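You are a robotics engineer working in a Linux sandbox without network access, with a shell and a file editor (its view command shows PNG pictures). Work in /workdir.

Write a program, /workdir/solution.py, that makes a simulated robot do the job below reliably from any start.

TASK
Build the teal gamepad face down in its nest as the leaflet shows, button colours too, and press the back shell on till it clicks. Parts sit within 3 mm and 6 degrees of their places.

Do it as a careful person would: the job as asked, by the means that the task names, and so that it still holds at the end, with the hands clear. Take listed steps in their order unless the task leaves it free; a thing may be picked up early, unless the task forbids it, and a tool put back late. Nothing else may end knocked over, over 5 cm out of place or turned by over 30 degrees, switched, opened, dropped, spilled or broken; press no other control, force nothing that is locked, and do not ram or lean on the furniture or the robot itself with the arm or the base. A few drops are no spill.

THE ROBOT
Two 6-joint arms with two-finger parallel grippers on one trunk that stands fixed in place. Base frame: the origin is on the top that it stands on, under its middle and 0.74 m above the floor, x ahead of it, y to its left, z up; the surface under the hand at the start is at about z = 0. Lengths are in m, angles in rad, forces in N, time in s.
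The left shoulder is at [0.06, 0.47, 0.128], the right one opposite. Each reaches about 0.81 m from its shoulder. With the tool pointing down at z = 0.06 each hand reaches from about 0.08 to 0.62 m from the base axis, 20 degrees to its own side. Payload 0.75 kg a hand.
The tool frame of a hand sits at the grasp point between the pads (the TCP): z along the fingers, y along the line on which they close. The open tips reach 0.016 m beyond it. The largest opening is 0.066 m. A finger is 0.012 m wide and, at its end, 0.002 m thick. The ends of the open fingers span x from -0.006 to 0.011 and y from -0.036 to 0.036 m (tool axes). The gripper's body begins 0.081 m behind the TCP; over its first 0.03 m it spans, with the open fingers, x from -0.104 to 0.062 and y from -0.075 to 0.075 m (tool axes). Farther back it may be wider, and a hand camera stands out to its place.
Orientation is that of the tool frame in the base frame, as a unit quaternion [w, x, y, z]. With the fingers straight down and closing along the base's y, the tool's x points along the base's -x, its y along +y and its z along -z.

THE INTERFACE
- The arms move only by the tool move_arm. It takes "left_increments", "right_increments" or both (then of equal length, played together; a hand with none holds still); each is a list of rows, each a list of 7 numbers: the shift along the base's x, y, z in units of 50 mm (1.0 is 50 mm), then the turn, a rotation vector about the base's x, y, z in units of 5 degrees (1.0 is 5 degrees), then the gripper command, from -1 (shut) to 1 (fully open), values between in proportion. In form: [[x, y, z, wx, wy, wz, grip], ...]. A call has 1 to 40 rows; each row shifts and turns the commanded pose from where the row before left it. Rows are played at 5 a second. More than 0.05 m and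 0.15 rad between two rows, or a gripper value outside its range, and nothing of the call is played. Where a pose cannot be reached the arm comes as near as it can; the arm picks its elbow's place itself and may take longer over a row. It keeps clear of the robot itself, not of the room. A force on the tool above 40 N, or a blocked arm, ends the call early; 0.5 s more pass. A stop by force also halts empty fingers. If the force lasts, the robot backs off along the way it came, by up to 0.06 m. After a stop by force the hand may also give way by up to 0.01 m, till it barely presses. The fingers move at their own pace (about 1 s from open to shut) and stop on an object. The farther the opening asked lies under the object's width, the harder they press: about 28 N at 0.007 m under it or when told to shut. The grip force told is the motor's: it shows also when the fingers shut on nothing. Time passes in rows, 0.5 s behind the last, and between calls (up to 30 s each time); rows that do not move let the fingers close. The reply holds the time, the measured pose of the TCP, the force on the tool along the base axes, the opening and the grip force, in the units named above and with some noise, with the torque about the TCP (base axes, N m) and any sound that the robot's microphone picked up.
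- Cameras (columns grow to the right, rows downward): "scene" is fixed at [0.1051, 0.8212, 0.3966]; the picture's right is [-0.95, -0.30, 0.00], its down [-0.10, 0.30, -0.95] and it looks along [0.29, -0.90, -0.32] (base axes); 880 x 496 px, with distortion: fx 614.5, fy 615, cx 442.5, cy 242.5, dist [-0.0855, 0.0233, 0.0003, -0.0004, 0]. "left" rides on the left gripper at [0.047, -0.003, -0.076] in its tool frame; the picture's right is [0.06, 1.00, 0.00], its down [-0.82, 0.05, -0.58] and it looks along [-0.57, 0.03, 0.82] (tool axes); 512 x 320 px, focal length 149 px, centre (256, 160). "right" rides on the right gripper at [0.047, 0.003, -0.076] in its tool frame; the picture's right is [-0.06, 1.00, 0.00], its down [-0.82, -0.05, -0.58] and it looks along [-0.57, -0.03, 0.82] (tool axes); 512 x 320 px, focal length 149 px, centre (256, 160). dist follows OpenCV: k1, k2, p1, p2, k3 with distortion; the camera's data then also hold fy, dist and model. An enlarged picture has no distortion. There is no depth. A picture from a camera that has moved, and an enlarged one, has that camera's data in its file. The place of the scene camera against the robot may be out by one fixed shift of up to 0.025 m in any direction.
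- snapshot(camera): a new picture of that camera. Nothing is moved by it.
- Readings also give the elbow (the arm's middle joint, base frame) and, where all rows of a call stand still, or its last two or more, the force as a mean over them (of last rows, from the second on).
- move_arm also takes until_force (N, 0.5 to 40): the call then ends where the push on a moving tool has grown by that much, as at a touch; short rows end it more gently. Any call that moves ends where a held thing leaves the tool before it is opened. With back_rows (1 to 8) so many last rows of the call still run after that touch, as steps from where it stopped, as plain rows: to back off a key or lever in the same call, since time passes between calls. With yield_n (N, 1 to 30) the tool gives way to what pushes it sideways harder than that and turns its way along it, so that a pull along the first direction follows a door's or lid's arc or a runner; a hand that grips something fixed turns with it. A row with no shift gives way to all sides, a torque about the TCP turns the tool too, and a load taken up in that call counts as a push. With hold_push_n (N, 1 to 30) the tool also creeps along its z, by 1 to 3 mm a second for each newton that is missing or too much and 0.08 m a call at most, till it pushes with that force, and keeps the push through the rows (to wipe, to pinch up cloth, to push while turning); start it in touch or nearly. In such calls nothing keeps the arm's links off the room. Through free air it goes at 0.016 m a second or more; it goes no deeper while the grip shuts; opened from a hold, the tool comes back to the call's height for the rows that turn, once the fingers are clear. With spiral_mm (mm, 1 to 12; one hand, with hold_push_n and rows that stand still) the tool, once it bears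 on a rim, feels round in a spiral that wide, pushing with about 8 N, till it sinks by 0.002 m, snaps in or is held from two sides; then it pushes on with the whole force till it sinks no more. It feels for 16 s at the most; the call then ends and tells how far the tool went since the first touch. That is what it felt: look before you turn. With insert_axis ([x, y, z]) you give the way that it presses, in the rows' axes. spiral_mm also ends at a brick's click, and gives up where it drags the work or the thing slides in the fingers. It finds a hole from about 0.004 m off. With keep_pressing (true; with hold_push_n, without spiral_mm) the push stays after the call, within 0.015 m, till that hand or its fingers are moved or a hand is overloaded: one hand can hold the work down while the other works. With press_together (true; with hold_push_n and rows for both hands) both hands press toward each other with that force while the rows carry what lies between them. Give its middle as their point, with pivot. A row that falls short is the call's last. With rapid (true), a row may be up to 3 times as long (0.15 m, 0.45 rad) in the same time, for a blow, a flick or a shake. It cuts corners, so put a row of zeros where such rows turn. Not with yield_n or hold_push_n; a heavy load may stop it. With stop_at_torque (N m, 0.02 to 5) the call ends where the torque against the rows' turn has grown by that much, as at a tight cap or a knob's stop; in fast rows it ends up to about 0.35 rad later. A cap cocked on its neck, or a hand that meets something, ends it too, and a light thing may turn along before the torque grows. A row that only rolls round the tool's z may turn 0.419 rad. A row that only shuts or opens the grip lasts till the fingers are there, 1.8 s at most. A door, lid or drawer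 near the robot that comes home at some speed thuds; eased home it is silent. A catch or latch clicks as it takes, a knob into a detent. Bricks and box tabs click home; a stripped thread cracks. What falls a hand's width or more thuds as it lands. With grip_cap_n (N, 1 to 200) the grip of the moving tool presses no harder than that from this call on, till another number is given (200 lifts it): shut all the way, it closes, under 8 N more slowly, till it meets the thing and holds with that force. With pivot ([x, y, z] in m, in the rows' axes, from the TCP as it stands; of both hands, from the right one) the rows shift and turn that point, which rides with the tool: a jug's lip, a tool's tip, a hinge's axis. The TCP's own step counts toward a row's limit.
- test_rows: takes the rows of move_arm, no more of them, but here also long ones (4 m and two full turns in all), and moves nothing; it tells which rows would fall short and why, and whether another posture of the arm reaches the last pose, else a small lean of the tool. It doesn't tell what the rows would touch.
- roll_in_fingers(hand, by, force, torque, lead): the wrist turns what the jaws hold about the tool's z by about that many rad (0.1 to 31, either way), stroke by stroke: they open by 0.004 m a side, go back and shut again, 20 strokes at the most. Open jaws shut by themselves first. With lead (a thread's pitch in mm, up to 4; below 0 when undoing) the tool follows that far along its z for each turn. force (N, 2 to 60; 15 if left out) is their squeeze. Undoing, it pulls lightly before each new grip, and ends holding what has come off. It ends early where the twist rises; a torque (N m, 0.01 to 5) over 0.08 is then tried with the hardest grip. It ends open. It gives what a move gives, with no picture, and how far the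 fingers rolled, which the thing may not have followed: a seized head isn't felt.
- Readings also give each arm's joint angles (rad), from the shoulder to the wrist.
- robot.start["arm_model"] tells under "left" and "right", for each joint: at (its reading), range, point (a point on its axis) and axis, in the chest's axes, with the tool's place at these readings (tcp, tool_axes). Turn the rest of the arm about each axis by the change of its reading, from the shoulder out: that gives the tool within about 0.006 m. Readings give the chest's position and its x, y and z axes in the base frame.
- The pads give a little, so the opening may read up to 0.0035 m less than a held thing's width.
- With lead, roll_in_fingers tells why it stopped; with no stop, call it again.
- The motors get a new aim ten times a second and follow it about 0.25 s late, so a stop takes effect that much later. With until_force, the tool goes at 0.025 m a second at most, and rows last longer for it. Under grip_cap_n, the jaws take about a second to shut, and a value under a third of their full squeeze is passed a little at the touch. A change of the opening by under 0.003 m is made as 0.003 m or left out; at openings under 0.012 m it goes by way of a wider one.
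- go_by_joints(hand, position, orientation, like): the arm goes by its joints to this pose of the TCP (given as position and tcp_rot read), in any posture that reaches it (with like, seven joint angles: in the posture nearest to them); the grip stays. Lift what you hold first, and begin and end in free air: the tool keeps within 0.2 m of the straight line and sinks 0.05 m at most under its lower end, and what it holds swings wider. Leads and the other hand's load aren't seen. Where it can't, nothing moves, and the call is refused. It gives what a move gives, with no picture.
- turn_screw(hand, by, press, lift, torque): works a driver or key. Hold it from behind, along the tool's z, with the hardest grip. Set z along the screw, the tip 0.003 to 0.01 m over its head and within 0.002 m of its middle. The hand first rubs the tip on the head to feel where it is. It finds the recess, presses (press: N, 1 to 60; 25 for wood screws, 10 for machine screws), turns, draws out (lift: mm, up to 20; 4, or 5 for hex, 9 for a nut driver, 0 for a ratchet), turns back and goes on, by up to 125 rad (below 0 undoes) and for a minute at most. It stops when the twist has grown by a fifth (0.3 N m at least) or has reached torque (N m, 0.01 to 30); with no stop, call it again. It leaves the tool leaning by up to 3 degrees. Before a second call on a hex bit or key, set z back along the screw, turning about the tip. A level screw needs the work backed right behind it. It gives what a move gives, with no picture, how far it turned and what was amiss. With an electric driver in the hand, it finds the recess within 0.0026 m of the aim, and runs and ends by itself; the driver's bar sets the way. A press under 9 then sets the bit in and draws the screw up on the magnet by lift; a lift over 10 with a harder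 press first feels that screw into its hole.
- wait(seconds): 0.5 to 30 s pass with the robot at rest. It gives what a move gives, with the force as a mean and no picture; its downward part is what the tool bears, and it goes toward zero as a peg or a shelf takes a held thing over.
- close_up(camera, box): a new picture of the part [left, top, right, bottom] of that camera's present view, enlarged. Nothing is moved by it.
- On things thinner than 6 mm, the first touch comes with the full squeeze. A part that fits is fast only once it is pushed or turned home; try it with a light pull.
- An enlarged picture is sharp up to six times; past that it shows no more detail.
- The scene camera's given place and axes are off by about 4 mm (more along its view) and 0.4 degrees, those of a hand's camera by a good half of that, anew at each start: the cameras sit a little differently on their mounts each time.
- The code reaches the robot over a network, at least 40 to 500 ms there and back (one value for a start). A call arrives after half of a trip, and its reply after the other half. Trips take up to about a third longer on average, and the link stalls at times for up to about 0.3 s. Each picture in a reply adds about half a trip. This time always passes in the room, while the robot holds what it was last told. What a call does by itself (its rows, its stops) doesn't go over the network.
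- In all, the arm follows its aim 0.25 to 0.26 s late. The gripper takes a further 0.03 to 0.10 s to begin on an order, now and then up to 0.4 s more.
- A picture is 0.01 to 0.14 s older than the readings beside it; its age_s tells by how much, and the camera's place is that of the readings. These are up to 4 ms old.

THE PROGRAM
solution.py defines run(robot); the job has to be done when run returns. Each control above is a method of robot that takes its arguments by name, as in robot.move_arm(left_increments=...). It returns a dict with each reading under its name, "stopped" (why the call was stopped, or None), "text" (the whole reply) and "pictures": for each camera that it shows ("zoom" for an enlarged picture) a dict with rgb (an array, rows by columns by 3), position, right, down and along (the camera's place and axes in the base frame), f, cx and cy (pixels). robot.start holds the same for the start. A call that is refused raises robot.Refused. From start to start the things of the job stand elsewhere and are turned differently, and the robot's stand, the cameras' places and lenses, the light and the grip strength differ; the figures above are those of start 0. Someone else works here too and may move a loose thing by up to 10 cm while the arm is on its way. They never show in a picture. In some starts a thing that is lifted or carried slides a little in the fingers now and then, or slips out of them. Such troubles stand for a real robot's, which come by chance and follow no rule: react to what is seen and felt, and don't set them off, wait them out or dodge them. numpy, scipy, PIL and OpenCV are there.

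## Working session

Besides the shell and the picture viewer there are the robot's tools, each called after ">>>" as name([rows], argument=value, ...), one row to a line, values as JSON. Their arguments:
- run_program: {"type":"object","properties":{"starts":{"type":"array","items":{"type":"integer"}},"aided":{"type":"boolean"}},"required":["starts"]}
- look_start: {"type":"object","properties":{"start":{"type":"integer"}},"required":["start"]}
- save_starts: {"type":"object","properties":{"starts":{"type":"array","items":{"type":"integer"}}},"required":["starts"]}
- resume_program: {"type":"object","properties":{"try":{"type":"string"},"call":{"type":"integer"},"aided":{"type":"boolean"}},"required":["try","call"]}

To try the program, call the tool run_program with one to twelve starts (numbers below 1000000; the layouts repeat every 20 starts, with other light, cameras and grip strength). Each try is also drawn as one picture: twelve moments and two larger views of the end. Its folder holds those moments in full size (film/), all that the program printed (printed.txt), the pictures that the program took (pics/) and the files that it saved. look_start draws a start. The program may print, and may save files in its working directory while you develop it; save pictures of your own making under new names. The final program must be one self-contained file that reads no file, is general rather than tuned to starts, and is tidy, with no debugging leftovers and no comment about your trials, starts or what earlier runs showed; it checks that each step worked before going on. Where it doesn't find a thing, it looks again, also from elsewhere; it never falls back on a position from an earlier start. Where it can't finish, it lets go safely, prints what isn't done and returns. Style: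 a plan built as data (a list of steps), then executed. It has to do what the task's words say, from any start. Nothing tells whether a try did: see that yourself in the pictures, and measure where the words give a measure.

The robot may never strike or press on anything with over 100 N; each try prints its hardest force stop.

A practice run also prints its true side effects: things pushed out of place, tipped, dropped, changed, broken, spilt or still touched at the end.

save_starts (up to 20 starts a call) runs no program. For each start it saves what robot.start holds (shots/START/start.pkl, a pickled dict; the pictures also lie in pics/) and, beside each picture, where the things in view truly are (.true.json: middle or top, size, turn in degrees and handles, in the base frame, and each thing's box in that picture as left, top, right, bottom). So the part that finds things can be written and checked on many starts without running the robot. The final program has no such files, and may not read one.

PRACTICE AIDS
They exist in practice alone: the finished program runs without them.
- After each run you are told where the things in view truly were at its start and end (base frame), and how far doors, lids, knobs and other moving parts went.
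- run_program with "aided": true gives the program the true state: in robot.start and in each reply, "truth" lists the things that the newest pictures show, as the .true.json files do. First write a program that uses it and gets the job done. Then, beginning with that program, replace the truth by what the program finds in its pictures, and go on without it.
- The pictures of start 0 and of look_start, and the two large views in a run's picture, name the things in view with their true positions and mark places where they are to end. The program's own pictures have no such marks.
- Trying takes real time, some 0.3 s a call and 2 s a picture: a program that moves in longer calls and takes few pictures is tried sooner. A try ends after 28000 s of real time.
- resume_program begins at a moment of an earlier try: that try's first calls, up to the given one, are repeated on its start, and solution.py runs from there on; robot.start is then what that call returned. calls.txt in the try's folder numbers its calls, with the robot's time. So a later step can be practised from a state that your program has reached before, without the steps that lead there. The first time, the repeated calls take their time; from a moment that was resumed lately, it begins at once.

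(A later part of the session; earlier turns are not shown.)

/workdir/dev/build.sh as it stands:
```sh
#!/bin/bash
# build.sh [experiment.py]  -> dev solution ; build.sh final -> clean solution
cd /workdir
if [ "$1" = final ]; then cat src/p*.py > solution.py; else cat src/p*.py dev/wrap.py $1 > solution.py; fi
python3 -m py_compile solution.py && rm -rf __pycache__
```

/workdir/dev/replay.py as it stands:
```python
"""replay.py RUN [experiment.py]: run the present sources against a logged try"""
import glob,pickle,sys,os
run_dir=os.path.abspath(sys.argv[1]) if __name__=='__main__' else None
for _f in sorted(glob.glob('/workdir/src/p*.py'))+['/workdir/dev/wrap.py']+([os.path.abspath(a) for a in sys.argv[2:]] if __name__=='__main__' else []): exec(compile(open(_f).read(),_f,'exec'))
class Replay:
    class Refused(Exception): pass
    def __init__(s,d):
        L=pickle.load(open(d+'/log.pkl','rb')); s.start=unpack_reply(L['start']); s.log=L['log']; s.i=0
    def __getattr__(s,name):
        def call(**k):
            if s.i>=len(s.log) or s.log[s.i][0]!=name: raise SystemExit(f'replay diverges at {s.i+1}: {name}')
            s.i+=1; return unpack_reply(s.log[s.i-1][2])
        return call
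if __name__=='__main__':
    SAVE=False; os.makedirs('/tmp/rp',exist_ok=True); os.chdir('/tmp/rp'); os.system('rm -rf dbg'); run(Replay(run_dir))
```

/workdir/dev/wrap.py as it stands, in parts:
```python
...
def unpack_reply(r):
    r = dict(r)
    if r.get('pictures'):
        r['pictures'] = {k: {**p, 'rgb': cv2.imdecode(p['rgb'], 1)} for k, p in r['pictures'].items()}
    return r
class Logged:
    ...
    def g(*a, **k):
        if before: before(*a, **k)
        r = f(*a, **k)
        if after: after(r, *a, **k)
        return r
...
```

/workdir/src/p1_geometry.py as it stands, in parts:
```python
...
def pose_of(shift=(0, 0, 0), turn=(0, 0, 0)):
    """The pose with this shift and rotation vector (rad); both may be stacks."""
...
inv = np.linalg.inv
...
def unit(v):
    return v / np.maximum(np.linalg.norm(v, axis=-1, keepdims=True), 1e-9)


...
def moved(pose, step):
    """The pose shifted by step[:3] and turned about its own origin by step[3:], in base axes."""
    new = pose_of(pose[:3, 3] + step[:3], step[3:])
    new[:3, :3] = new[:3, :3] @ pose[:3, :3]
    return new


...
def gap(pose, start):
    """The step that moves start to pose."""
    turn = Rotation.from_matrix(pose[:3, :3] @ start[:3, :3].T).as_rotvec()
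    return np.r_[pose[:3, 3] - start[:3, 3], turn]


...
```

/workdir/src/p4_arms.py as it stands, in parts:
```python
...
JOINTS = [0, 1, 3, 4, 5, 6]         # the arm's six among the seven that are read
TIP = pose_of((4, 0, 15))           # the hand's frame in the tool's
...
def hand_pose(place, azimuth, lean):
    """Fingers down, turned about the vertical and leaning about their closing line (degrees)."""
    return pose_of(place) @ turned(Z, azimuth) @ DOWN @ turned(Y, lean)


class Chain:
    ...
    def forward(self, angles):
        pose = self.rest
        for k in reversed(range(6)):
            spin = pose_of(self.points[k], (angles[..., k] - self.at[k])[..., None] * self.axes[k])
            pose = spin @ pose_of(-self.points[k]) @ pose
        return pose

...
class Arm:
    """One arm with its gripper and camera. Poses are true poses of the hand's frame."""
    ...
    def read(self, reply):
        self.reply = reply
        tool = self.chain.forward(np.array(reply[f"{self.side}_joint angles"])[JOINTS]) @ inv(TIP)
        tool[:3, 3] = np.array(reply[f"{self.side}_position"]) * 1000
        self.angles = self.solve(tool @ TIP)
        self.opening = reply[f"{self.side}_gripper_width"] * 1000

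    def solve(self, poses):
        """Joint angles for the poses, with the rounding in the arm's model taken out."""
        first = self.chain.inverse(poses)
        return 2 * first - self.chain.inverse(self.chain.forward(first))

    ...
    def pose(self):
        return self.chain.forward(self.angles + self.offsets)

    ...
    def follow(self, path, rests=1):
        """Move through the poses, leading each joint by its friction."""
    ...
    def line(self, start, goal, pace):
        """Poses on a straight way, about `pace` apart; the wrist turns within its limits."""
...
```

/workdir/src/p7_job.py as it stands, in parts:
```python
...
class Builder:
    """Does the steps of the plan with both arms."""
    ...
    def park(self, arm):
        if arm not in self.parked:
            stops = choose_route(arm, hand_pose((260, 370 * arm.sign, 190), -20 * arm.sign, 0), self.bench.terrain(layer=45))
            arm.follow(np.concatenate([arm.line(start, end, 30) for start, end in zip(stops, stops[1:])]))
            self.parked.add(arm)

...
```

```bash
cd /workdir/dev; cat > j5.py <<'E'
import pickle,numpy as np,sys
np.set_printoptions(precision=1,suppress=True,linewidth=220)
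R=pickle.load(open(f'../runs/{sys.argv[1]}/rec.pkl','rb'))
for rng in sys.argv[2:]:
    a,b=map(int,rng.split('-'))
    for r in R:
        if a<=r['call']<=b:
            f=lambda v:' '.join(f'{x:6.1f}' for x in v)
            print(r['call'],r['side'][0],len(r['aims']),'da',f(1e3*(r['a1']-r['a0'])[:5]),'|dq',f(1e3*(r['q1']-r['q0'])[:5]),'|lead',f(1e3*(r['a1']-r['q1'])[:5]),'|dp',f(r['p1'][:3,3]-r['p0'][:3,3]),'|F',f(r['f']))
    print()
E
python3 j5.py 015_start8 65-77 78-91 151-157 164-170
```

```text
65 r 13 da  358.5 1265.5 -1308.6  123.2  139.3 |dq  382.4 1255.6 -1256.5  107.9   95.0 |lead    7.9   32.6  -49.2   -5.3   25.9 |dp  135.6  317.2 -140.6 |F   -9.7  -12.7   -2.1
66 r 2 da  -31.8   17.9   -5.8   14.9  -15.6 |dq  -24.1   22.3  -11.4   12.1   -9.0 |lead    0.2   28.2  -43.6   -2.5   19.2 |dp    9.9   -4.6   -8.8 |F   -6.7   -7.1    1.3
68 r 8 da   35.0 -106.7  156.9  -92.7 -137.7 |dq   29.5  -66.3  149.0  -86.0 -133.4 |lead    5.6  -12.5  -35.1  -10.1   15.8 |dp   -0.6   -4.4   -9.9 |F   11.8   12.7   -1.2
69 r 2 da    1.5   37.9   17.9   -3.5  -34.6 |dq    1.1   -0.8   30.9   -6.0  -46.0 |lead    6.0   26.2  -48.0   -7.6   27.3 |dp    1.5    0.7   -8.9 |F    4.3    5.3    2.7
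70 r 1 da    0.0    6.5  -12.7    4.6   -1.7 |dq    0.0    4.3  -16.9   -0.0    9.6 |lead    5.9   28.4  -43.8   -3.0   16.0 |dp    1.4    1.6    2.6 |F   -9.2  -11.7   -0.7
71 r 1 da    0.0    3.1   18.6    2.5   -5.5 |dq   -0.5    0.7   20.0    6.0  -14.8 |lead    6.4   30.7  -45.2   -6.5   25.3 |dp   -2.4   -1.2   -6.2 |F   -4.5   -4.8    0.3
72 r 1 da    0.5    4.2  -13.3   -5.2   -0.8 |dq   -0.1    8.9  -18.3    0.0   10.5 |lead    6.9   26.1  -40.2  -11.7   14.0 |dp    1.2    1.4    0.5 |F   -8.9  -10.2   -0.7
73 r 1 da    0.6  -35.4   18.9   -2.2   -8.0 |dq    1.6   -4.3   30.0   -4.0  -24.7 |lead    5.9   -5.0  -51.3  -10.0   30.7 |dp   -1.7   -2.0   -6.4 |F   10.2   12.5   -2.0
74 r 0 da    0.0    0.0    0.0    0.0    0.0 |dq    0.1   -0.8   -0.2    0.0    1.0 |lead    5.8   -4.2  -51.1  -10.0   29.7 |dp   -0.1    0.0    0.5 |F    3.4    3.3    0.4
75 r 0 da    0.0    0.0    0.0    0.0    0.0 |dq   -0.2    0.6   -2.2    0.0    1.6 |lead    5.9   -4.8  -48.9  -10.0   28.1 |dp    0.2    0.1    0.3 |F    3.9    3.5    0.1
76 r 5 da    0.0  -22.5  -49.5    0.0   68.0 |dq    1.3   -8.7  -60.5   -2.0   80.3 |lead    4.7  -18.6  -37.9   -8.0   15.9 |dp   -0.0    0.4   22.8 |F    0.1   -0.1   -4.0
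77 r 31 da  237.3  142.3 -307.2 -166.4   25.3 |dq  241.4  154.7 -413.6 -174.1  118.1 |lead    0.5  -31.0   68.5   -0.3  -76.9 |dp  -41.7  104.6   38.8 |F   -6.3  -13.7   -1.7

78 r 4 da   -8.2  -81.1  173.7    9.9 -142.8 |dq   -3.1  -32.8  155.1    2.3 -124.8 |lead   -4.6  -79.2   87.0    7.3  -94.9 |dp   -0.0   -2.5  -27.6 |F    9.3   18.3    0.1
81 r 3 da   -3.0   -8.9   27.5    5.9  -39.6 |dq    0.1  -29.3   68.8    4.7  -62.9 |lead   -7.0  -64.0   57.3    7.2  -73.6 |dp   -0.9    1.1   -3.5 |F    8.1   17.3    0.2
82 r 1 da   -3.1   55.2  -44.1    0.9   21.5 |dq   -2.7   16.0  -43.8   -0.2   24.0 |lead   -7.4  -24.8   56.9    8.3  -76.1 |dp    3.1    2.1    4.1 |F   -8.0  -15.0   -2.0
83 r 2 da    0.0    4.2   23.8    0.5  -19.8 |dq   -3.1    5.6   17.6    6.1  -14.6 |lead   -4.2  -26.2   63.1    2.7  -81.3 |dp   -0.2   -1.5   -9.0 |F   -8.0  -15.8   -1.5
84 r 1 da    5.8    1.1    4.3   -6.5   -6.8 |dq    0.7    3.0   -1.3   -2.1   -4.6 |lead    0.9  -28.1   68.7   -1.7  -83.5 |dp    0.5    0.9   -1.2 |F    2.3    4.4    2.6
85 r 1 da    1.3  -34.4    7.7   -2.2   -6.8 |dq    2.3    1.6  -20.6   -2.1    6.1 |lead   -0.0  -64.1   96.9   -1.8  -96.4 |dp    0.7    3.3    5.6 |F   -4.0   -8.8   -3.1
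86 r 1 da    0.0   -4.9   14.8   -0.9    9.5 |dq   -0.0   -0.5   13.7   -2.0    1.8 |lead    0.0  -68.6   98.0   -0.7  -88.6 |dp   -1.2   -3.2   -4.1 |F    6.6   12.4    0.4
87 r 1 da    0.0   -1.6    9.5    3.5  -14.9 |dq    0.2    2.0    3.1    0.0    1.8 |lead   -0.1  -72.3  104.4    2.7 -105.3 |dp   -0.7   -1.1   -2.3 |F    5.1   10.4   -0.5
88 r 1 da    0.0   -4.3   12.8    0.7  -17.0 |dq    0.0  -15.6   47.9   -0.1  -43.2 |lead   -0.2  -60.9   69.4    3.5  -79.1 |dp   -0.4   -0.3   -5.1 |F    9.0   16.5    2.1
89 r 2 da    0.0   36.4    9.1    0.0  -11.4 |dq    1.4  -10.9   25.7   -3.0  -22.8 |lead   -1.6  -13.5   52.8    6.6  -67.7 |dp   -0.4   -0.0   -1.1 |F    4.5    9.9   11.3
90 r 2 da    0.0    3.6   11.4   -3.5  -14.9 |dq    1.9   -1.1   10.3    0.0  -11.3 |lead   -3.5   -8.8   53.9    3.0  -71.4 |dp   -1.1    0.6   -2.4 |F    3.6    9.1   13.4
91 r 0 da    0.0    0.0    0.0    0.0    0.0 |dq    2.7   -3.7    6.4   -2.2   -6.7 |lead   -6.1   -5.1   47.5    5.2  -64.7 |dp   -0.9    0.8    0.4 |F   -2.2   -2.9    5.6

151 r 2 da   -9.5   41.4  -30.1    5.8    6.1 |dq   -7.1   22.9  -26.9    1.1    9.0 |lead    2.6   31.2  -51.4  -15.5   18.7 |dp    4.9    0.1   -4.8 |F   -8.7  -11.0    0.0
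153 r 2 da   11.0   21.9  -13.5   -6.8    8.7 |dq    6.1   16.2   -7.9   -2.9    2.9 |lead    7.5   39.6  -61.9  -19.2   29.0 |dp   -2.4    1.8   -6.9 |F   -1.8   -3.1    2.6
154 r 4 da    0.4   14.3   33.8   -1.5  -40.1 |dq   -0.1   19.5   15.9   -4.0  -30.4 |lead    8.0   34.4  -44.1  -16.6   19.2 |dp    0.9    0.0  -15.7 |F    1.6    1.6    2.3
155 r 2 da    0.9    2.5   17.1    4.8  -18.5 |dq    0.9   13.7    6.9    6.1   -9.6 |lead    8.1   23.3  -33.9  -18.0   10.4 |dp   -2.2   -0.0  -10.0 |F   -7.9  -11.0   -0.6
156 r 1 da    0.0  -37.5   13.3   -6.1  -16.2 |dq    0.6    0.8   -0.1   -6.1   -9.7 |lead    7.4  -15.0  -20.5  -17.9    3.8 |dp    1.8    1.2   -0.1 |F    5.2    8.5   -1.4
157 r 1 da   -4.6   -7.0   18.9    4.4  -12.8 |dq   -0.2   -4.4   28.2    2.0  -18.8 |lead    3.0  -17.7  -29.9  -15.4    9.9 |dp   -2.1   -2.4   -6.0 |F    9.4   14.3   -1.0

165 r 3 da    4.8   25.8  -20.3    3.3   13.7 |dq    0.4   22.1  -11.7    1.1    9.3 |lead    4.5   29.8  -44.8  -11.0   21.2 |dp   -0.8   -0.6   -9.4 |F   -0.2   -2.0    1.1
166 r 2 da    0.5    5.7   22.0    1.0  -21.3 |dq    0.4    4.2   13.6    0.3  -17.9 |lead    4.6   31.3  -36.4  -10.3   17.8 |dp   -0.3    0.2   -6.4 |F    1.0    1.7    3.5
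167 r 1 da    0.0    3.5    4.3    0.8   -5.3 |dq    0.0    3.7   10.1    4.9   -8.9 |lead    4.6   31.1  -42.2  -14.4   21.3 |dp   -1.4   -0.4   -5.3 |F   -3.3   -5.2    0.6
168 r 3 da    0.0    6.8   16.5   -3.4  -23.2 |dq   -0.0    4.9   11.5   -0.0  -18.4 |lead    4.6   33.0  -37.3  -17.8   16.5 |dp    0.1    0.5   -6.1 |F    1.9    4.1    7.4
169 r 2 da    0.0    4.2    9.2    0.0  -13.4 |dq    0.3   -0.1    3.8   -2.0   -7.7 |lead    4.3   37.3  -31.9  -15.8   10.8 |dp    0.5    0.5   -0.9 |F    0.4    2.1   13.6
170 r 0 da    0.0    0.0    0.0    0.0    0.0 |dq    3.9   -0.0   -1.9   -1.8   -3.1 |lead    0.4   37.3  -30.0  -14.0   13.9 |dp   -1.2    2.0    0.7 |F   -4.9   -7.9    6.1
```

```bash
cd /workdir/dev; cat > j6.py <<'E'
from replay import *
np.set_printoptions(precision=2,suppress=True,linewidth=220)
run=sys.argv[1]
L=pickle.load(open(f'../runs/{run}/log.pkl','rb')); st=unpack_reply(L['start']); log=L['log']
class R0: start=st
arms={s:Arm(R0,s) for s in('left','right')}
R=pickle.load(open(f'../runs/{run}/rec.pkl','rb'))
def torques(arm,rep):
    s=arm.side; q=np.array(rep[f'{s}_joint angles'])[JOINTS]; T=arm.chain.forward(q)@inv(TIP)
    J=np.array([gap(arm.chain.forward(q+1e-5*e)@inv(TIP),T)/1e-5 for e in np.eye(6)]); J[:,:3]/=1000
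    return q,J@np.r_[rep[f'{s}_wrist_force'],rep[f'{s}_torque']]
if __name__=='__main__':
  for rng in sys.argv[2:]:
    a,b=map(int,rng.split('-')); last=None
    for r in R:
        if a<=r['call']<=b:
            q,t=torques(arms[r['side']],log[r['call']-1][2])
            f=lambda v,p=1:' '.join(f'{x:6.{p}f}' for x in v)
            print(r['call'],len(r['aims']),'da',f(1e3*(r['a1']-r['a0'])[:5]),'|dq',f(1e3*(q-(q if last is None else last))[:5],0),'|lead',f(1e3*(r['a1']-q)[:5],0),'|tau',f(t,2),'| q3',q[2]); last=q
    print()
E
python3 j6.py 015_start8 65-77 78-91 151-157; python3 -c "
import pickle
L=pickle.load(open('/workdir/runs/015_start8/log.pkl','rb'))['log']
for c in (70,77,78): print(L[c-1][2]['text'][:700]); print(L[c-1][1]['right_increments'][:2])"
```

```text
65 13 da  358.5 1265.5 -1308.6  123.2  139.3 |dq      0      0      0      0      0 |lead      7     31    -45     -5     23 |tau  -0.17   2.00   3.93  -0.23   2.93  -0.04 | q3 0.806
66 2 da  -31.8   17.9   -5.8   14.9  -15.6 |dq    -25     21     -7     12    -12 |lead      0     28    -44     -2     20 |tau   0.33   0.18   1.99   0.02   2.11   0.02 | q3 0.799
68 8 da   35.0 -106.7  156.9  -92.7 -137.7 |dq     30    -66    149    -85   -135 |lead      5    -13    -36    -10     17 |tau  -0.47  -0.60  -3.79  -0.12  -3.24  -0.03 | q3 0.948
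69 2 da    1.5   37.9   17.9   -3.5  -34.6 |dq      0      0     29     -6    -45 |lead      7     25    -47     -8     27 |tau   0.10  -1.92  -2.37  -0.02  -1.16  -0.04 | q3 0.977
70 1 da    0.0    6.5  -12.7    4.6   -1.7 |dq      0      3    -15      0      9 |lead      7     29    -45     -3     17 |tau  -0.25   1.57   3.86  -0.11   2.80  -0.01 | q3 0.962
71 1 da    0.0    3.1   18.6    2.5   -5.5 |dq      0      0     19      6    -13 |lead      7     32    -45     -6     24 |tau   0.21   0.27   1.44  -0.02   1.12  -0.01 | q3 0.981
72 1 da    0.5    4.2  -13.3   -5.2   -0.8 |dq      0      9    -14      0      6 |lead      7     27    -44    -12     17 |tau   0.18   1.50   3.54   0.15   2.50  -0.02 | q3 0.967
73 1 da    0.6  -35.4   18.9   -2.2   -8.0 |dq      2     -2     21     -4    -18 |lead      6     -6    -47    -10     27 |tau   0.07  -0.40  -3.57   0.10  -3.07   0.03 | q3 0.988
74 0 da    0.0    0.0    0.0    0.0    0.0 |dq      0     -2      2      0      0 |lead      6     -4    -49    -10     27 |tau  -0.30  -0.81  -1.48  -0.03  -1.05   0.03 | q3 0.99
75 0 da    0.0    0.0    0.0    0.0    0.0 |dq      0      0      0      0      0 |lead      6     -4    -49    -10     27 |tau  -0.40  -0.68  -1.50  -0.07  -1.13  -0.01 | q3 0.99
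76 5 da    0.0  -22.5  -49.5    0.0   68.0 |dq      1     -8    -60     -2     79 |lead      5    -19    -38     -8     16 |tau  -0.10   2.03   1.01   0.03  -0.18   0.02 | q3 0.93
77 31 da  237.3  142.3 -307.2 -166.4   25.3 |dq    241    160   -426   -174    125 |lead      1    -37     81     -0    -83 |tau  -0.74   1.52   2.91  -0.06   2.95   0.02 | q3 0.504

78 4 da   -8.2  -81.1  173.7    9.9 -142.8 |dq      0      0      0      0      0 |lead     -6    -80     86      7    -94 |tau   0.49  -1.20  -3.93  -0.17  -3.84  -0.03 | q3 0.672
81 3 da   -3.0   -8.9   27.5    5.9  -39.6 |dq     -2    -26     61      6    -63 |lead     -7    -63     53      7    -71 |tau   0.80  -1.22  -3.87  -0.11  -3.55  -0.03 | q3 0.733
82 1 da   -3.1   55.2  -44.1    0.9   21.5 |dq     -4     15    -42      0     23 |lead     -6    -22     51      8    -72 |tau  -0.26   2.13   3.92   0.17   3.22   0.04 | q3 0.691
83 2 da    0.0    4.2   23.8    0.5  -19.8 |dq     -1      9      9      6     -9 |lead     -5    -27     66      3    -83 |tau  -0.45   2.01   3.99   0.05   3.34  -0.01 | q3 0.7
84 1 da    5.8    1.1    4.3   -6.5   -6.8 |dq      0      4     -2     -2     -5 |lead      1    -30     72     -2    -85 |tau   0.03  -1.75  -1.70  -0.06  -0.86   0.04 | q3 0.698
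85 1 da    1.3  -34.4    7.7   -2.2   -6.8 |dq      1      0    -16     -2      3 |lead      1    -64     96     -2    -95 |tau  -0.48   2.36   2.80   0.02   1.80  -0.00 | q3 0.682
86 1 da    0.0   -4.9   14.8   -0.9    9.5 |dq      0      0     13     -2      2 |lead      1    -69     97     -1    -87 |tau   0.24  -1.37  -3.14  -0.13  -2.87  -0.01 | q3 0.695
87 1 da    0.0   -1.6    9.5    3.5  -14.9 |dq      0      0      7      0      0 |lead      1    -71    100      3   -102 |tau   0.41  -0.38  -2.07   0.03  -2.08  -0.03 | q3 0.702
88 1 da    0.0   -4.3   12.8    0.7  -17.0 |dq      0    -14     43      0    -40 |lead      1    -61     70      3    -79 |tau   0.18  -2.60  -4.61  -0.39  -3.57  -0.06 | q3 0.745
89 2 da    0.0   36.4    9.1    0.0  -11.4 |dq      2     -7     19     -3    -20 |lead     -1    -18     60      6    -70 |tau   0.50  -7.53  -5.97  -0.34  -2.31   0.04 | q3 0.764
90 2 da    0.0    3.6   11.4   -3.5  -14.9 |dq      2     -4     14      0    -12 |lead     -3    -10     57      3    -73 |tau   0.71  -8.58  -6.31  -0.35  -2.02   0.03 | q3 0.778
91 0 da    0.0    0.0    0.0    0.0    0.0 |dq      3     -2      0     -2     -2 |lead     -6     -8     57      5    -71 |tau   0.32  -3.22  -1.19  -0.08   0.38   0.01 | q3 0.778

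151 2 da   -9.5   41.4  -30.1    5.8    6.1 |dq      0      0      0      0      0 |lead      3     33    -55    -15     21 |tau   0.43   0.68   3.04   0.18   2.56  -0.03 | q3 0.895
153 2 da   11.0   21.9  -13.5   -6.8    8.7 |dq      6     17     -8     -3      0 |lead      8     38    -61    -19     30 |tau  -0.18  -1.11   0.15  -0.03   0.79  -0.02 | q3 0.887
154 4 da    0.4   14.3   33.8   -1.5  -40.1 |dq      0     18     17     -4    -30 |lead      8     34    -44    -17     19 |tau  -0.23  -1.35  -1.10  -0.11  -0.31  -0.01 | q3 0.904
155 2 da    0.9    2.5   17.1    4.8  -18.5 |dq      1     14      9      6    -12 |lead      8     23    -36    -18     13 |tau   0.10   1.47   3.42   0.13   2.52  -0.03 | q3 0.913
156 1 da    0.0  -37.5   13.3   -6.1  -16.2 |dq      0      0      0     -6     -9 |lead      8    -15    -23    -18      6 |tau   0.36   0.08  -1.84   0.14  -1.73   0.03 | q3 0.913
157 1 da   -4.6   -7.0   18.9    4.4  -12.8 |dq      0     -4     26      2    -17 |lead      3    -18    -30    -15     10 |tau   0.35  -0.89  -3.84  -0.14  -3.11  -0.04 | q3 0.939

time_s: 156.3
left_position: [0.2593, 0.3802, 0.2174]
left_tcp_rot: [0.004, 0.202, 0.979, 0.013]
left_wrist_force: [4.4, -2.7, 0.6]
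left_torque: [-0.08, -0.08, 0.03]
left_gripper_width: 0.0661
left_gripper_force: 0.0
left_joint angles: [0.447, -0.466, 0.0, 2.056, -0.026, 1.552, 0.04]
left_elbow: [-0.0129, 0.505, 0.4231]
right_position: [0.4132, -0.0488, 0.0372]
right_tcp_rot: [0.004, -0.006, 1.0, -0.008]
right_wrist_force: [-9.2, -11.7, -0.7]
right_torque: [0.1, -0.14, 0.01]
right_gripper_width: 0.0259
right_gripper_force: 0.0
right_joint angles: [0.878, 0.801, 0.0, 0.962, -0.016, 1.388, 0.869]
right_elbow: [0.224, -0.272, 0.294]
right joints allow a turn about the tool's z of: [2.094, -3.84
[[0.023177118878531928, 0.05719836664338473, 0.0020840102850296204, 0.103456521037221, -0.01722238923896307, -0.02145707393290531, -0.21212121212121215], [0.0, 0.0, 0.0, 0.0, 0.0, 0.0, -0.21212121212121215]]
time_s: 171.4
left_position: [0.2587, 0.3811, 0.2178]
left_tcp_rot: [0.004, 0.202, 0.979, 0.012]
left_wrist_force: [1.3, -1.3, 0.3]
left_torque: [-0.03, -0.01, 0.01]
left_gripper_width: 0.0661
left_gripper_force: 0.1
left_joint angles: [0.445, -0.469, 0.0, 2.058, -0.026, 1.553, 0.038]
left_elbow: [-0.015, 0.506, 0.4229]
right_position: [0.3538, 0.054, 0.0892]
right_tcp_rot: [-0.001, 0.992, 0.065, 0.11]
right_wrist_force: [-6.3, -13.7, -1.7]
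right_torque: [0.07, -0.04, -0.01]
right_gripper_width: 0.0126
right_gripper_force: 31.8
right_joint angles: [1.122, 0.958, 0.0, 0.504, -0.19, 1.567, -2.161]
right_elbow: [0.1809, -0.218, 0.252]
right joints allow a turn about the tool's z of: [5.061, -0.
[[-0.012025289914012091, -0.015337850065802456, 0.341162703660045, -6.084360232782851e-05, -0.0009857170379339204, -0.02491528140191463, -1.0], [-0.012700480621386987, -0.0158371593423648, 0.3406070469669254, 0.00036679585462222667, -0.0005381950539606514, -0.026745774013372775, -1.0]]
time_s: 173.1
left_position: [0.2587, 0.3811, 0.2178]
left_tcp_rot: [0.004, 0.202, 0.979, 0.012]
left_wrist_force: [1.5, -0.8, -0.1]
left_torque: [-0.02, -0.05, 0.03]
left_gripper_width: 0.0661
left_gripper_force: 0.0
left_joint angles: [0.445, -0.469, 0.0, 2.058, -0.026, 1.553, 0.038]
left_elbow: [-0.0151, 0.5058, 0.422]
right_position: [0.3539, 0.0518, 0.0616]
right_tcp_rot: [-0.004, 0.991, 0.072, 0.11]
right_wrist_force: [9.3, 18.3, 0.1]
right_torque: [-0.24, 0.04, -0.02]
right_gripper_width: 0.0126
right_gripper_force: 32.4
right_joint angles: [1.121, 0.92, 0.0, 0.672, -0.188, 1.435, -2.154]
right_elbow: [0.1801, -0.223, 0.2629]
right joints allow a turn about the tool's z of: [5.061, -0
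[[0.025828277353734847, -0.03436064629883006, 0.2329256828228668, 0.3362371476840472, -0.10261837826618372, 0.00040917491271896144, -1.0], [0.0001721004577416352, -0.0036732052478720334, -0.10876559963396062, 0.07434158208706697, -0.012983222519605786, 0.04125504836979017, -1.0]]
```

```bash
cd /workdir/dev; cat > j7.py <<'E'
from replay import *
np.set_printoptions(precision=1,suppress=True,linewidth=220)
run=sys.argv[1]; side=sys.argv[2]
L=pickle.load(open(f'../runs/{run}/log.pkl','rb')); st=unpack_reply(L['start']); log=L['log']
class R0: start=st
arm=Arm(R0,side)
def meas(rep):
    w,x,y,z=rep[f'{side}_tcp_rot']; T=pose_of(np.array(rep[f'{side}_position'])*1000); T[:3,:3]=Rotation.from_quat([x,y,z,w]).as_matrix(); return T
cmd=meas(st); n=0
for i,(name,k,rep) in enumerate(log):
    rows=k.get(f'{side}_increments')
    if rows is None: continue
    for r in rows: cmd=moved(cmd,np.r_[np.array(r[:3])*50,np.radians(r[3:6])*5])
    m=meas(rep); g=gap(m,cmd); q=np.array(rep[f'{side}_joint angles'])[JOINTS]
    if rep['stopped']: cmd=m; print('STOP')
    if len(rows)>8:
        print(i+1,'m-cmd',g[:3],'rot base',g[3:]*1e3,'tool',m[:3,:3].T@g[3:]*1e3,'dq',1e3*(arm.solve(m@TIP)-arm.solve(cmd@TIP)),'q',(q*57.3).round())
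        n+=1
        if n>int(sys.argv[3]): break
E
python3 j7.py 015_start8 right 32
```

```text
1 m-cmd [ 0.3 -2.1  6.3] rot base [16.  15.6  0. ] tool [-20.3   9.3   0.3] dq [-28.1   1.9 -22.5  21.5  28.1 -28.8] q [ 25. -26. 118.   1.  88.   5.]
18 m-cmd [-0.7 -1.2  6.1] rot base [9.9 6.8 6.4] tool [-12.8   1.7  -4.3] dq [ -4.5 -11.   -4.7  11.7   7.8 -12.7] q [67. 14. 78. -7. 81. 41.]
27 m-cmd [-0.9 -5.1  3.6] rot base [ 2.4 -7.5 14.7] tool [ -9.8  -6.1 -12.1] dq [  0.6 -33.6  48.9  -6.4 -23.8  -4.9] q [ 72.  36.  57. -24.  84.  88.]
29 m-cmd [-1.7 -1.1 -5.3] rot base [-28.3  40.5   1.4] tool [-48.8   4.6   6.8] dq [ -5.1  36.6 -48.5  18.   58.3   2.6] q [ 56.  38.  48.   8.  89. -64.]
31 m-cmd [ -0.5  -3.7 -10.6] rot base [-25.7  37.7   9.7] tool [-32.6  33.2   3.8] dq [-13.1  20.9  -6.   33.1  30.9 -33.1] q [ 57.  17.  92.  10.  45. -26.]
33 m-cmd [-2.1 -3.8  3. ] rot base [ 5.   8.6 11.9] tool [-12.6   7.1  -5.7] dq [ -5.8 -21.8  22.9  17.1  -7.8 -16.5] q [ 58.  26.  61. -24.  68.  47.]
65 m-cmd [ 0.4 -4.7  3.6] rot base [ 9.9 -1.6 -2.1] tool [-10.1  -1.6   1.2] dq [ -7.7 -31.4  46.9   4.6 -23.8  -7.4] q [50. 48. 46.  4. 90. 50.]
68 m-cmd [ -3.3  -5.6 -17.2] rot base [-18.7  26.1  -1.1] tool [18.4 26.3  0.5] dq [ -4.9  11.8  36.4   8.2 -17.2  -4.7] q [50. 46. 54. -1. 82. 50.]
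77 m-cmd [-1.8 -4.6  1.6] rot base [-35.7  17.   -8.3] tool [-34.2 -21.5   0.6] dq [ -0.2  31.6 -69.6  -0.5  77.7  -6.8] q [  64.   55.   29.  -11.   90. -124.]
95 m-cmd [-1.1 -5.5 -3.1] rot base [-24.1  34.7  15.8] tool [-43.7   5.7   9.8] dq [ -9.2  24.1 -38.8   7.4  60.7   7.1] q [ 51.  56.  39.  32.  74. -72.]
97 m-cmd [-0.6 -0.6  4.5] rot base [16.2 13.7  6. ] tool [-20.7   6.6  -3.9] dq [-21.5  -0.5 -15.6  24.   19.5 -29.3] q [ 27. -29. 120.  -1.  82.   6.]
124 m-cmd [-0.9 -8.2  1.8] rot base [-3.7 22.3  0.6] tool [-17.9  12.6   5.9] dq [-12.9 -21.7  25.5  34.4   6.2 -31.1] q [69. 24. 93. -3. 43.  5.]
135 m-cmd [-3.2 -3.5 -0.9] rot base [-14.   27.9   4.6] tool [-29.   11.5   4.7] dq [-4.5  1.9 -4.2 18.1 30.1 -6.5] q [ 59.  44.  52.  10.  67. -39.]
150 m-cmd [-4.1 -4.5 -8.4] rot base [-3.2 24.   4.1] tool [-9.9 22.4 -2. ] dq [ -5.  -11.9  46.6  20.1 -20.1  -8.9] q [57. 44. 53. -6. 72. 28.]
175 m-cmd [-1.8 -1.4  6.2] rot base [17.8  8.8  2.8] tool [-19.8   2.1  -1.5] dq [-19.8  -8.3 -15.2  21.3  22.1 -23.7] q [ 27. -26. 116.  -2.  87.   7.]
256 m-cmd [-2.3 -3.9  4.6] rot base [-0.3 18.6 -3.1] tool [-16.8   7.8   3.1] dq [ -4.6 -18.2  17.2  18.1   6.4  -5.3] q [73. 42. 59. -2. 78.  7.]
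312 m-cmd [ -1.7  -3.2 -13.5] rot base [-15.1  34.4  -8. ] tool [-10.5  36.5   5.7] dq [-8.5 21.3  6.5 22.   2.8 -5.5] q [58. 36. 68. -5. 75. 19.]
323 m-cmd [2.1 0.1 7.2] rot base [13.6 13.2  2.4] tool [-17.5   7.6  -1.6] dq [-20.3   9.5 -31.8  19.7  26.4 -24.4] q [ 27. -25. 116.  -2.  87.   7.]
378 m-cmd [-1.7 -5.2  0.1] rot base [-29.1  -8.9  -4.1] tool [-13.7 -27.5   0.8] dq [  5.5 -11.2  18.9 -27.4   8.6  12.1] q [ 50.  50.  45.   0.  78. 149.]
393 m-cmd [-1.8 -2.4  2.3] rot base [  2.8  24.7 -10.8] tool [-25.8   3.6   7.4] dq [ -7.5 -10.8  12.8  24.5   4.    3. ] q [70. 48. 42. -1. 97. -6.]
401 m-cmd [-3.6 -3.1 -3. ] rot base [-16.   26.9   2.3] tool [-22.5  21.9   1.3] dq [ -3.2   4.1  -0.6  23.3  20.8 -12.9] q [69. 32. 74. -1. 62. -7.]
403 m-cmd [-0.   1.6  3. ] rot base [15.5 22.3  1.4] tool [-22.2  15.7   0.1] dq [-15.6  10.7 -19.5  25.8  20.3 -18.4] q [ 27. -26. 116.  -2.  85.   8.]
433 m-cmd [-1.1 -5.9  5.7] rot base [-19.7  26.7  -1.9] tool [-29.5  12.3   9.2] dq [-11.  -13.1  -4.8  23.7  46.3 -15.7] q [ 73.  15. 103.   8.  49. -37.]
445 m-cmd [-2.9 -3.9  2.4] rot base [-18.5  25.2   4.7] tool [-30.7   7.5   2.1] dq [ -4.3  -0.3 -10.4  11.5  41.1  -5.9] q [ 59.  27.  81.  10.  63. -58.]
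472 m-cmd [-0.8 -4.6  4.5] rot base [-7.3 30.2  2.7] tool [-30.2   7.6  -1.5] dq [-10.9  -7.3  -3.5  27.2  27.3 -15.8] q [ 70.  42.  50.  -2.  84. -19.]
489 m-cmd [-2.8 -1.4 -1.5] rot base [-10.   43.9   3.9] tool [-34.2  29.5   2. ] dq [-10.7  13.5 -18.   31.1  44.6 -28.8] q [ 41.   3. 115.   3.  50. -22.]
534 m-cmd [-1.2 -2.1  1.4] rot base [-7.5 29.8 -2.6] tool [-29.7   7.9   2. ] dq [ -8.5   6.3 -17.2  22.8  32.  -12. ] q [ 59.  36.  65.  -3.  78. -30.]
549 m-cmd [ 3.  -1.5  6.3] rot base [16.5 11.7 -1.9] tool [-19.3   5.5   3.4] dq [-31.1   8.  -27.5  22.6  20.9 -31.2] q [ 27. -27. 118.  -2.  84.   7.]
```

```bash
cd /workdir/dev; cat > j8.py <<'E'
from replay import *
np.set_printoptions(precision=1,suppress=True,linewidth=220)
def series(run,side):
    L=pickle.load(open(f'../runs/{run}/log.pkl','rb')); st=unpack_reply(L['start']); log=L['log']
    class R0: start=st
    arm=Arm(R0,side)
    def meas(rep):
        w,x,y,z=rep[f'{side}_tcp_rot']; T=pose_of(np.array(rep[f'{side}_position'])*1000); T[:3,:3]=Rotation.from_quat([x,y,z,w]).as_matrix(); return T
    cmd=meas(st); out=[]; q0=arm.angles; lastq=q0
    for i,(name,k,rep) in enumerate(log):
        rows=k.get(f'{side}_increments')
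        if rows is None: continue
        path=[cmd]
        for r in rows: cmd=moved(cmd,np.r_[np.array(r[:3])*50,np.radians(r[3:6])*5]); path.append(cmd)
        if rep['stopped']: break
        arm.read(rep); out.append(dict(call=i+1,path=np.array(path),q=arm.angles,q0=lastq,F=np.array(rep[f'{side}_wrist_force']),w=arm.opening)); lastq=arm.angles
    return arm,meas(st),q0,out
def shifted(paths,start,e):
    p=paths.copy(); p[...,:3,3]+=e[:3]; p[...,:3,:3]=p[...,:3,:3]@pose_of(turn=e[3:]/1e3)[:3,:3]; return p
if __name__=='__main__':
  ALL={}
  for run in sys.argv[1:]:
    for side in('left','right'):
        arm,start,q0,S=series(run,side)
        ends=np.array([s['path'][-1] for s in S]); q=np.array([s['q'] for s in S]); dq=q-np.array([s['q0'] for s in S])
        nr=np.array([len(s['path']) for s in S]); 
        use=(abs(dq)>0.004)&(abs(np.array([s['F'][2] for s in S]))<6)[:,None]&(nr<9)[:,None]
        def res(x):
            lead=(arm.solve(shifted(ends,start,x[:6])@TIP)-q)*1e3
            return ((lead-x[6:12]-x[12:18]*np.sign(dq))*use)
        r=least_squares(lambda x:res(x).ravel(),np.zeros(18),loss='soft_l1',f_scale=3); x=r.x
        print(run,side,'off',x[:6],'start lead',(arm.solve(shifted(start,start,x[:6])@TIP)-q0)*1e3,'\n   mean lead',x[6:12],'fric',x[12:],'rms',np.sqrt((res(x)**2).sum(0)/use.sum(0)),'n',use.sum(0))
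        ALL[run,side]=(x,q,dq,use,(arm.solve(shifted(ends,start,x[:6])@TIP)-q)*1e3,[s['call'] for s in S])
  pickle.dump(ALL,open('/tmp/all.pkl','wb'))
E
python3 j8.py 015_start8 015_start3
```

```text
015_start8 left off [ -2.3   1.1  10.6  11.9 -15.7 268.7] start lead [   2.8  -17.1  -13.3   -0.4   10.1 -266.7] 
   mean lead [   2.9  -32.    -4.9    1.     5.3 -268.5] fric [ 2.  21.5  5.1  0.8  2.6  1.4] rms [2.1 4.7 8.1 2.7 6.2 3.5] n [ 36  84  92  48 111  55]
015_start8 right off [  -0.8   -1.1   10.   -18.1  -19.3 -996.5] start lead [  -1.3  -17.3   -5.5    4.2   -2.4 -994.9] 
   mean lead [  -2.   -21.    -9.6    1.7    1.5 -999.5] fric [ 1.8 18.3  5.3  1.4  2.9  1.2] rms [4.3 8.2 8.2 3.2 5.6 5.6] n [ 60 117 156  83 174  95]
015_start3 left off [  -1.6   -0.5   10.9   22.5  -11.6 -347.4] start lead [  3.8 -16.9 -10.7  -0.8   1.9 352.6] 
   mean lead [  2.5 -26.8  -7.2   2.1   0.3 349. ] fric [ 3.2 18.9  8.5  1.   3.2  2.8] rms [2.7 7.7 7.8 3.7 5.1 2.9] n [13 41 49 28 49 33]
015_start3 right off [ -1.   -0.4   7.6 -17.9  -8.8 569.5] start lead [  1.4 -15.8  -4.4  -0.3   0.1 570.2] 
   mean lead [  0.5 -25.2  -5.2   0.   -1.9 570.2] fric [ 2.7 17.8  7.9  2.4  2.7  1.7] rms [1.9 7.9 6.4 3.5 4.9 3.8] n [ 44  94 112  80 126  91]
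```

```bash
cd /workdir/dev; cat > j9.py <<'E'
import pickle,numpy as np,sys
np.set_printoptions(precision=1,suppress=True,linewidth=220)
A=pickle.load(open('/tmp/all.pkl','rb'))
x,q,dq,use,lead,calls=A[sys.argv[1],sys.argv[2]]
da=dq*1e3+np.diff(lead,axis=0,prepend=lead[:1])
f=lambda v:' '.join(f'{x:6.1f}' for x in v)
for rng in sys.argv[3:]:
    a,b=map(int,rng.split('-'))
    for i,c in enumerate(calls):
        if a<=c<=b: print(c,'da',f(da[i,:5]),'|dq',f(1e3*dq[i,:5]),'|lead-mean',f((lead[i]-x[6:12])[:5]),f'| q3 {q[i,2]:.2f}')
    print()
E
python3 j9.py 015_start8 right 65-77 78-91 124-142 151-170
```

```text
65 da  376.7 1240.7 -1245.1  108.9   90.3 |dq  382.4 1255.6 -1256.5  107.9   95.0 |lead-mean    6.5   13.4    2.1    1.8   -0.8 | q3 0.81
66 da  -32.2   17.3   -4.0   15.8  -16.3 |dq  -24.1   22.3  -11.4   12.1   -9.0 |lead-mean   -1.6    8.4    9.5    5.5   -8.2 | q3 0.80
68 da   35.2 -101.7  146.2  -92.9 -132.7 |dq   29.6  -66.0  148.4  -85.0 -134.3 |lead-mean    4.0  -27.3    7.3   -2.5   -6.5 | q3 0.95
69 da    1.6   36.1   21.6   -3.7  -36.6 |dq    1.1   -0.8   30.9   -6.0  -46.0 |lead-mean    4.4    9.6   -1.9   -0.2    3.0 | q3 0.98
70 da    0.0    6.3  -12.0    4.6   -2.2 |dq    0.0    4.3  -16.9   -0.0    9.6 |lead-mean    4.4   11.5    3.0    4.5   -8.8 | q3 0.96
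71 da    0.0    2.9   18.8    2.4   -5.5 |dq   -0.5    0.7   20.0    6.0  -14.8 |lead-mean    4.9   13.7    1.8    0.9    0.5 | q3 0.98
72 da    0.5    4.1  -12.9   -5.2   -1.1 |dq   -0.1    8.9  -18.3    0.0   10.5 |lead-mean    5.4    8.9    7.2   -4.3  -11.1 | q3 0.96
73 da    0.5  -33.9   15.7   -2.1   -6.3 |dq    1.6   -4.3   30.0   -4.0  -24.7 |lead-mean    4.3  -20.6   -7.0   -2.3    7.3 | q3 0.99
74 da    0.0    0.0    0.0    0.0    0.0 |dq    0.1   -0.8   -0.2    0.0    1.0 |lead-mean    4.2  -19.8   -6.8   -2.3    6.3 | q3 0.99
75 da    0.0   -0.0    0.0    0.0    0.0 |dq   -0.2    0.6   -2.2    0.0    1.6 |lead-mean    4.4  -20.4   -4.7   -2.3    4.7 | q3 0.99
76 da    0.0  -21.4  -52.0   -0.1   69.4 |dq    1.3   -8.7  -60.5   -2.0   80.3 |lead-mean    3.1  -33.0    3.8   -0.5   -6.2 | q3 0.93
77 da  243.5  225.7 -466.8 -181.9  149.1 |dq  241.4  154.7 -413.6 -174.1  118.1 |lead-mean    5.2   38.0  -49.4   -8.3   24.7 | q3 0.52

78 da   -8.0 -105.6  221.6   11.3 -165.6 |dq   -3.1  -32.8  155.1    2.3 -124.8 |lead-mean    0.2  -34.8   17.2    0.7  -16.0 | q3 0.67
81 da   -3.0  -11.4   32.0    6.3  -41.4 |dq   -0.6  -24.1   57.3    5.9  -60.9 |lead-mean   -2.2  -22.2   -8.1    1.1    3.5 | q3 0.73
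82 da   -3.1   56.3  -46.2    0.7   22.4 |dq   -2.7   16.0  -43.8   -0.2   24.0 |lead-mean   -2.6   18.1  -10.6    2.0    2.0 | q3 0.68
83 da    0.0    1.2   29.6    0.6  -22.5 |dq   -3.1    5.6   17.6    6.1  -14.6 |lead-mean    0.6   13.7    1.4   -3.5   -6.0 | q3 0.70
84 da    5.8    0.5    5.3   -6.4   -7.3 |dq    0.7    3.0   -1.3   -2.1   -4.6 |lead-mean    5.7   11.2    8.0   -7.9   -8.6 | q3 0.70
85 da    1.4  -32.9    4.7   -2.2   -5.3 |dq    2.3    1.6  -20.6   -2.1    6.1 |lead-mean    4.8  -23.3   33.2   -7.9  -20.1 | q3 0.68
86 da   -0.0   -6.0   17.1   -0.8    8.3 |dq   -0.0   -0.5   13.7   -2.0    1.8 |lead-mean    4.8  -28.8   36.6   -6.8  -13.5 | q3 0.69
87 da   -0.0   -2.5   11.1    3.6  -15.4 |dq    0.2    2.0    3.1    0.0    1.8 |lead-mean    4.7  -33.3   44.6   -3.2  -30.8 | q3 0.70
88 da   -0.0   -5.3   14.5    0.9  -17.7 |dq    0.0  -15.6   47.9   -0.1  -43.2 |lead-mean    4.6  -23.0   11.2   -2.2   -5.3 | q3 0.75
89 da   -0.0   33.4   15.0    0.1  -14.2 |dq    1.4  -10.9   25.7   -3.0  -22.8 |lead-mean    3.2   21.3    0.6    1.0    3.3 | q3 0.77
90 da    0.0    2.4   13.7   -3.3  -15.9 |dq    1.9   -1.1   10.3    0.0  -11.3 |lead-mean    1.3   24.9    3.9   -2.4   -1.4 | q3 0.78
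91 da    0.0    0.0    0.0    0.0    0.0 |dq    2.7   -3.7    6.4   -2.2   -6.7 |lead-mean   -1.4   28.6   -2.5   -0.2    5.3 | q3 0.79

124 da  728.1  920.5 -495.3  -25.8 -686.0 |dq  722.0  908.7 -480.9  -29.3 -683.8 |lead-mean    5.4   19.7  -12.6    2.8    0.5 | q3 1.62
125 da  -17.4   13.2   -7.6  -16.3  -29.4 |dq  -11.8   11.1   -7.9  -10.2  -28.3 |lead-mean   -0.2   21.9  -12.3   -3.3   -0.6 | q3 1.61
127 da   -6.7    3.1   27.6   13.1  -16.4 |dq   -6.6    3.9   13.0    9.0  -12.9 |lead-mean   -0.2   21.1    2.3    0.8   -4.0 | q3 1.62
128 da   -0.6   16.4   14.0    2.0  -30.2 |dq   -0.7   20.8    5.6   -3.6  -29.4 |lead-mean   -0.1   16.6   10.7    6.5   -4.7 | q3 1.63
129 da   -0.6    3.5   12.9    5.1  -12.9 |dq    0.1    3.2   14.5    5.9  -15.7 |lead-mean   -0.8   16.9    9.1    5.7   -2.0 | q3 1.64
130 da   -0.5    4.2    1.1   -3.7   -4.5 |dq    0.5    3.2    3.9   -0.2   -5.1 |lead-mean   -1.8   17.9    6.3    2.2   -1.3 | q3 1.65
131 da   -1.1    4.6  -11.9   -1.1   -3.4 |dq   -2.7    7.0   -6.3    5.3    0.2 |lead-mean   -0.2   15.5    0.7   -4.2   -5.0 | q3 1.64
132 da    0.0    0.0    0.0    0.0    0.0 |dq    0.1    0.3    0.5   -9.1   -7.8 |lead-mean   -0.4   15.2    0.2    4.9    2.9 | q3 1.64
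133 da    0.0    0.0    0.0    0.0    0.0 |dq    0.3    0.2   -0.3   -0.2    0.1 |lead-mean   -0.6   15.0    0.4    5.1    2.7 | q3 1.64
134 da   -0.1  -70.1  -30.5    0.5   72.6 |dq    0.6  -34.6  -24.4    4.7   73.1 |lead-mean   -1.4  -20.5   -5.6    1.0    2.3 | q3 1.62
135 da -156.2  380.9 -709.4  233.2  449.3 |dq -155.8  346.0 -705.1  229.0  446.3 |lead-mean   -1.7   14.5   -9.9    5.2    5.3 | q3 0.91
136 da   -1.8  -42.8   60.6   24.0  -67.1 |dq   -3.0   -4.7   55.0   26.0  -64.4 |lead-mean   -0.4  -23.7   -4.3    3.2    2.6 | q3 0.97
139 da   -3.3   44.7   -7.3    8.8   -5.4 |dq   -0.5    2.2   -3.6    8.3   -3.0 |lead-mean   -3.2   18.8   -8.0    3.7    0.3 | q3 0.96
140 da   -4.1   11.6   -0.5    0.7    6.6 |dq   -6.2    9.2    3.3    5.9   -1.2 |lead-mean   -1.0   21.1  -11.9   -1.5    8.1 | q3 0.97
141 da    5.4    3.6   13.6   -5.1  -12.9 |dq   -0.0    5.3    2.9   -0.3   -4.2 |lead-mean    4.4   19.5   -1.2   -6.3   -0.6 | q3 0.97
142 da    1.4    1.8    2.9   -1.6   -6.8 |dq    1.9   -0.3    6.8   -4.7  -14.4 |lead-mean    3.9   21.6   -5.1   -3.2    7.0 | q3 0.97

151 da   -9.5   39.6  -26.4    5.6    4.2 |dq   -7.1   22.9  -26.9    1.1    9.0 |lead-mean   -1.8   20.9  -15.5    2.5    2.7 | q3 0.89
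153 da   11.0   20.8  -11.3   -7.1    7.6 |dq    6.1   13.5   -3.0   -3.1   -1.5 |lead-mean    3.1   28.2  -23.9   -1.5   11.8 | q3 0.89
154 da    0.4   13.5   35.5   -1.4  -41.1 |dq   -0.1   19.5   15.9   -4.0  -30.4 |lead-mean    3.6   22.2   -4.3    1.2    1.1 | q3 0.90
155 da    0.9    2.3   17.5    4.9  -18.8 |dq    0.9   13.7    6.9    6.1   -9.6 |lead-mean    3.7   10.8    6.4   -0.1   -8.0 | q3 0.91
156 da   -0.1  -35.7    9.8   -5.6  -14.6 |dq    0.6    0.8   -0.1   -6.1   -9.7 |lead-mean    3.0  -25.8   16.3    0.4  -12.9 | q3 0.91
157 da   -4.6   -6.8   18.5    4.5  -12.6 |dq   -0.2   -4.4   28.2    2.0  -18.8 |lead-mean   -1.4  -28.2    6.5    3.0   -6.6 | q3 0.94
158 da    0.0    0.0    0.0    0.0    0.0 |dq   -0.3   -2.1    3.6   -0.0   -3.5 |lead-mean   -1.1  -26.1    3.0    3.0   -3.1 | q3 0.94
159 da    0.0    0.0    0.0    0.0    0.0 |dq   -0.1   -0.6    0.4    0.0    0.1 |lead-mean   -1.0  -25.5    2.5    3.0   -3.3 | q3 0.94
160 da    0.0  -20.0  -53.9    0.9   69.8 |dq   -0.3  -21.0  -33.9    2.2   56.8 |lead-mean   -0.7  -24.5  -17.5    1.7    9.7 | q3 0.91
161 da  149.9   19.2  -53.5  -27.9   66.1 |dq  150.3  -14.0  -60.9  -25.3   72.1 |lead-mean   -1.0    8.7  -10.0   -0.9    3.6 | q3 0.85
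162 da   -9.8    5.6   29.4    7.0  -28.1 |dq   -7.2   -0.2   17.4    4.0  -22.2 |lead-mean   -3.6   14.5    2.0    2.1   -2.3 | q3 0.87
165 da    4.8   24.5  -17.7    3.1   12.5 |dq   -0.3   23.1  -13.8    2.1   10.7 |lead-mean    1.5   15.9   -1.9    3.2   -0.4 | q3 0.85
166 da    0.4    5.4   22.5    1.1  -21.5 |dq    0.4    4.2   13.6    0.3  -17.9 |lead-mean    1.5   17.1    7.1    4.0   -4.1 | q3 0.87
167 da    0.0    3.3    4.7    0.8   -5.5 |dq    0.0    3.7   10.1    4.9   -8.9 |lead-mean    1.5   16.7    1.6   -0.2   -0.7 | q3 0.88
168 da   -0.0    6.5   17.2   -3.3  -23.6 |dq   -0.0    4.9   11.5   -0.0  -18.4 |lead-mean    1.5   18.3    7.3   -3.5   -5.9 | q3 0.89
169 da   -0.0    4.0    9.6    0.0  -13.6 |dq    0.3   -0.1    3.8   -2.0   -7.7 |lead-mean    1.2   22.4   13.1   -1.4  -11.9 | q3 0.89
170 da    0.0    0.0    0.0    0.0    0.0 |dq    3.9   -0.0   -1.9   -1.8   -3.1 |lead-mean   -2.6   22.4   15.0    0.4   -8.8 | q3 0.89
```

```bash
cd /workdir; cat > dev/x5.py <<'E'
def experiment(robot):
    b=Builder(robot); arm=b.arms[1]; b.park(b.arms[0])
    arm.aim=arm.angles+np.array([0,-17,-8,0,2,0])/1e3
    def rows(rs,tag):
        q=arm.angles; p=arm.pose
        r=robot.move_arm(right_increments=[[*(np.array(x)/50),0,0,0,1] for x in rs]); arm.read(r)
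        for x in rs: arm.aim=arm.solve(pose_of(x)@arm.chain.forward(arm.aim))
        d=arm.pose[:3,3]-p[:3,3]
        print(tag,'dq',((arm.angles-q)*1e3)[[0,1,2,4]].round(),'lead',((arm.aim-arm.angles)*1e3)[[0,1,2,4]].round(),'rad/tan/z',np.array([d@u,d@np.cross(Z,u),d[2]]).round(1),'F',np.array([np.array(r['right_wrist_force'])@u,r['right_wrist_force'][2]]).round(1))
    arm.follow(arm.line(arm.pose,hand_pose((363,15,110),0,0),20)); print(arm.angles)
    u=unit((arm.pose[:3,3]-arm.chain.shoulder)*(X+Y))
    for k in range(14): rows([-0.7*u],'in')
    for k in range(14): rows([0.7*u],'out')
    for k in range(4):
        rows([18*Z],'up1'); rows([0*Z]*5,'rest'); rows([-18*Z],'down1'); rows([0*Z]*5,'rest')
    for k in range(3):
        rows([2*Z]*9,'up9'); rows([-2*Z]*9,'down9')
    for k in range(16): rows([-1.5*Z],'dn')
    print(robot.test_rows(right_increments=[[0,0,-.1,0,0,0,1]])['text'])
E
dev/build.sh dev/x5.py
```

```text
(no output)
```

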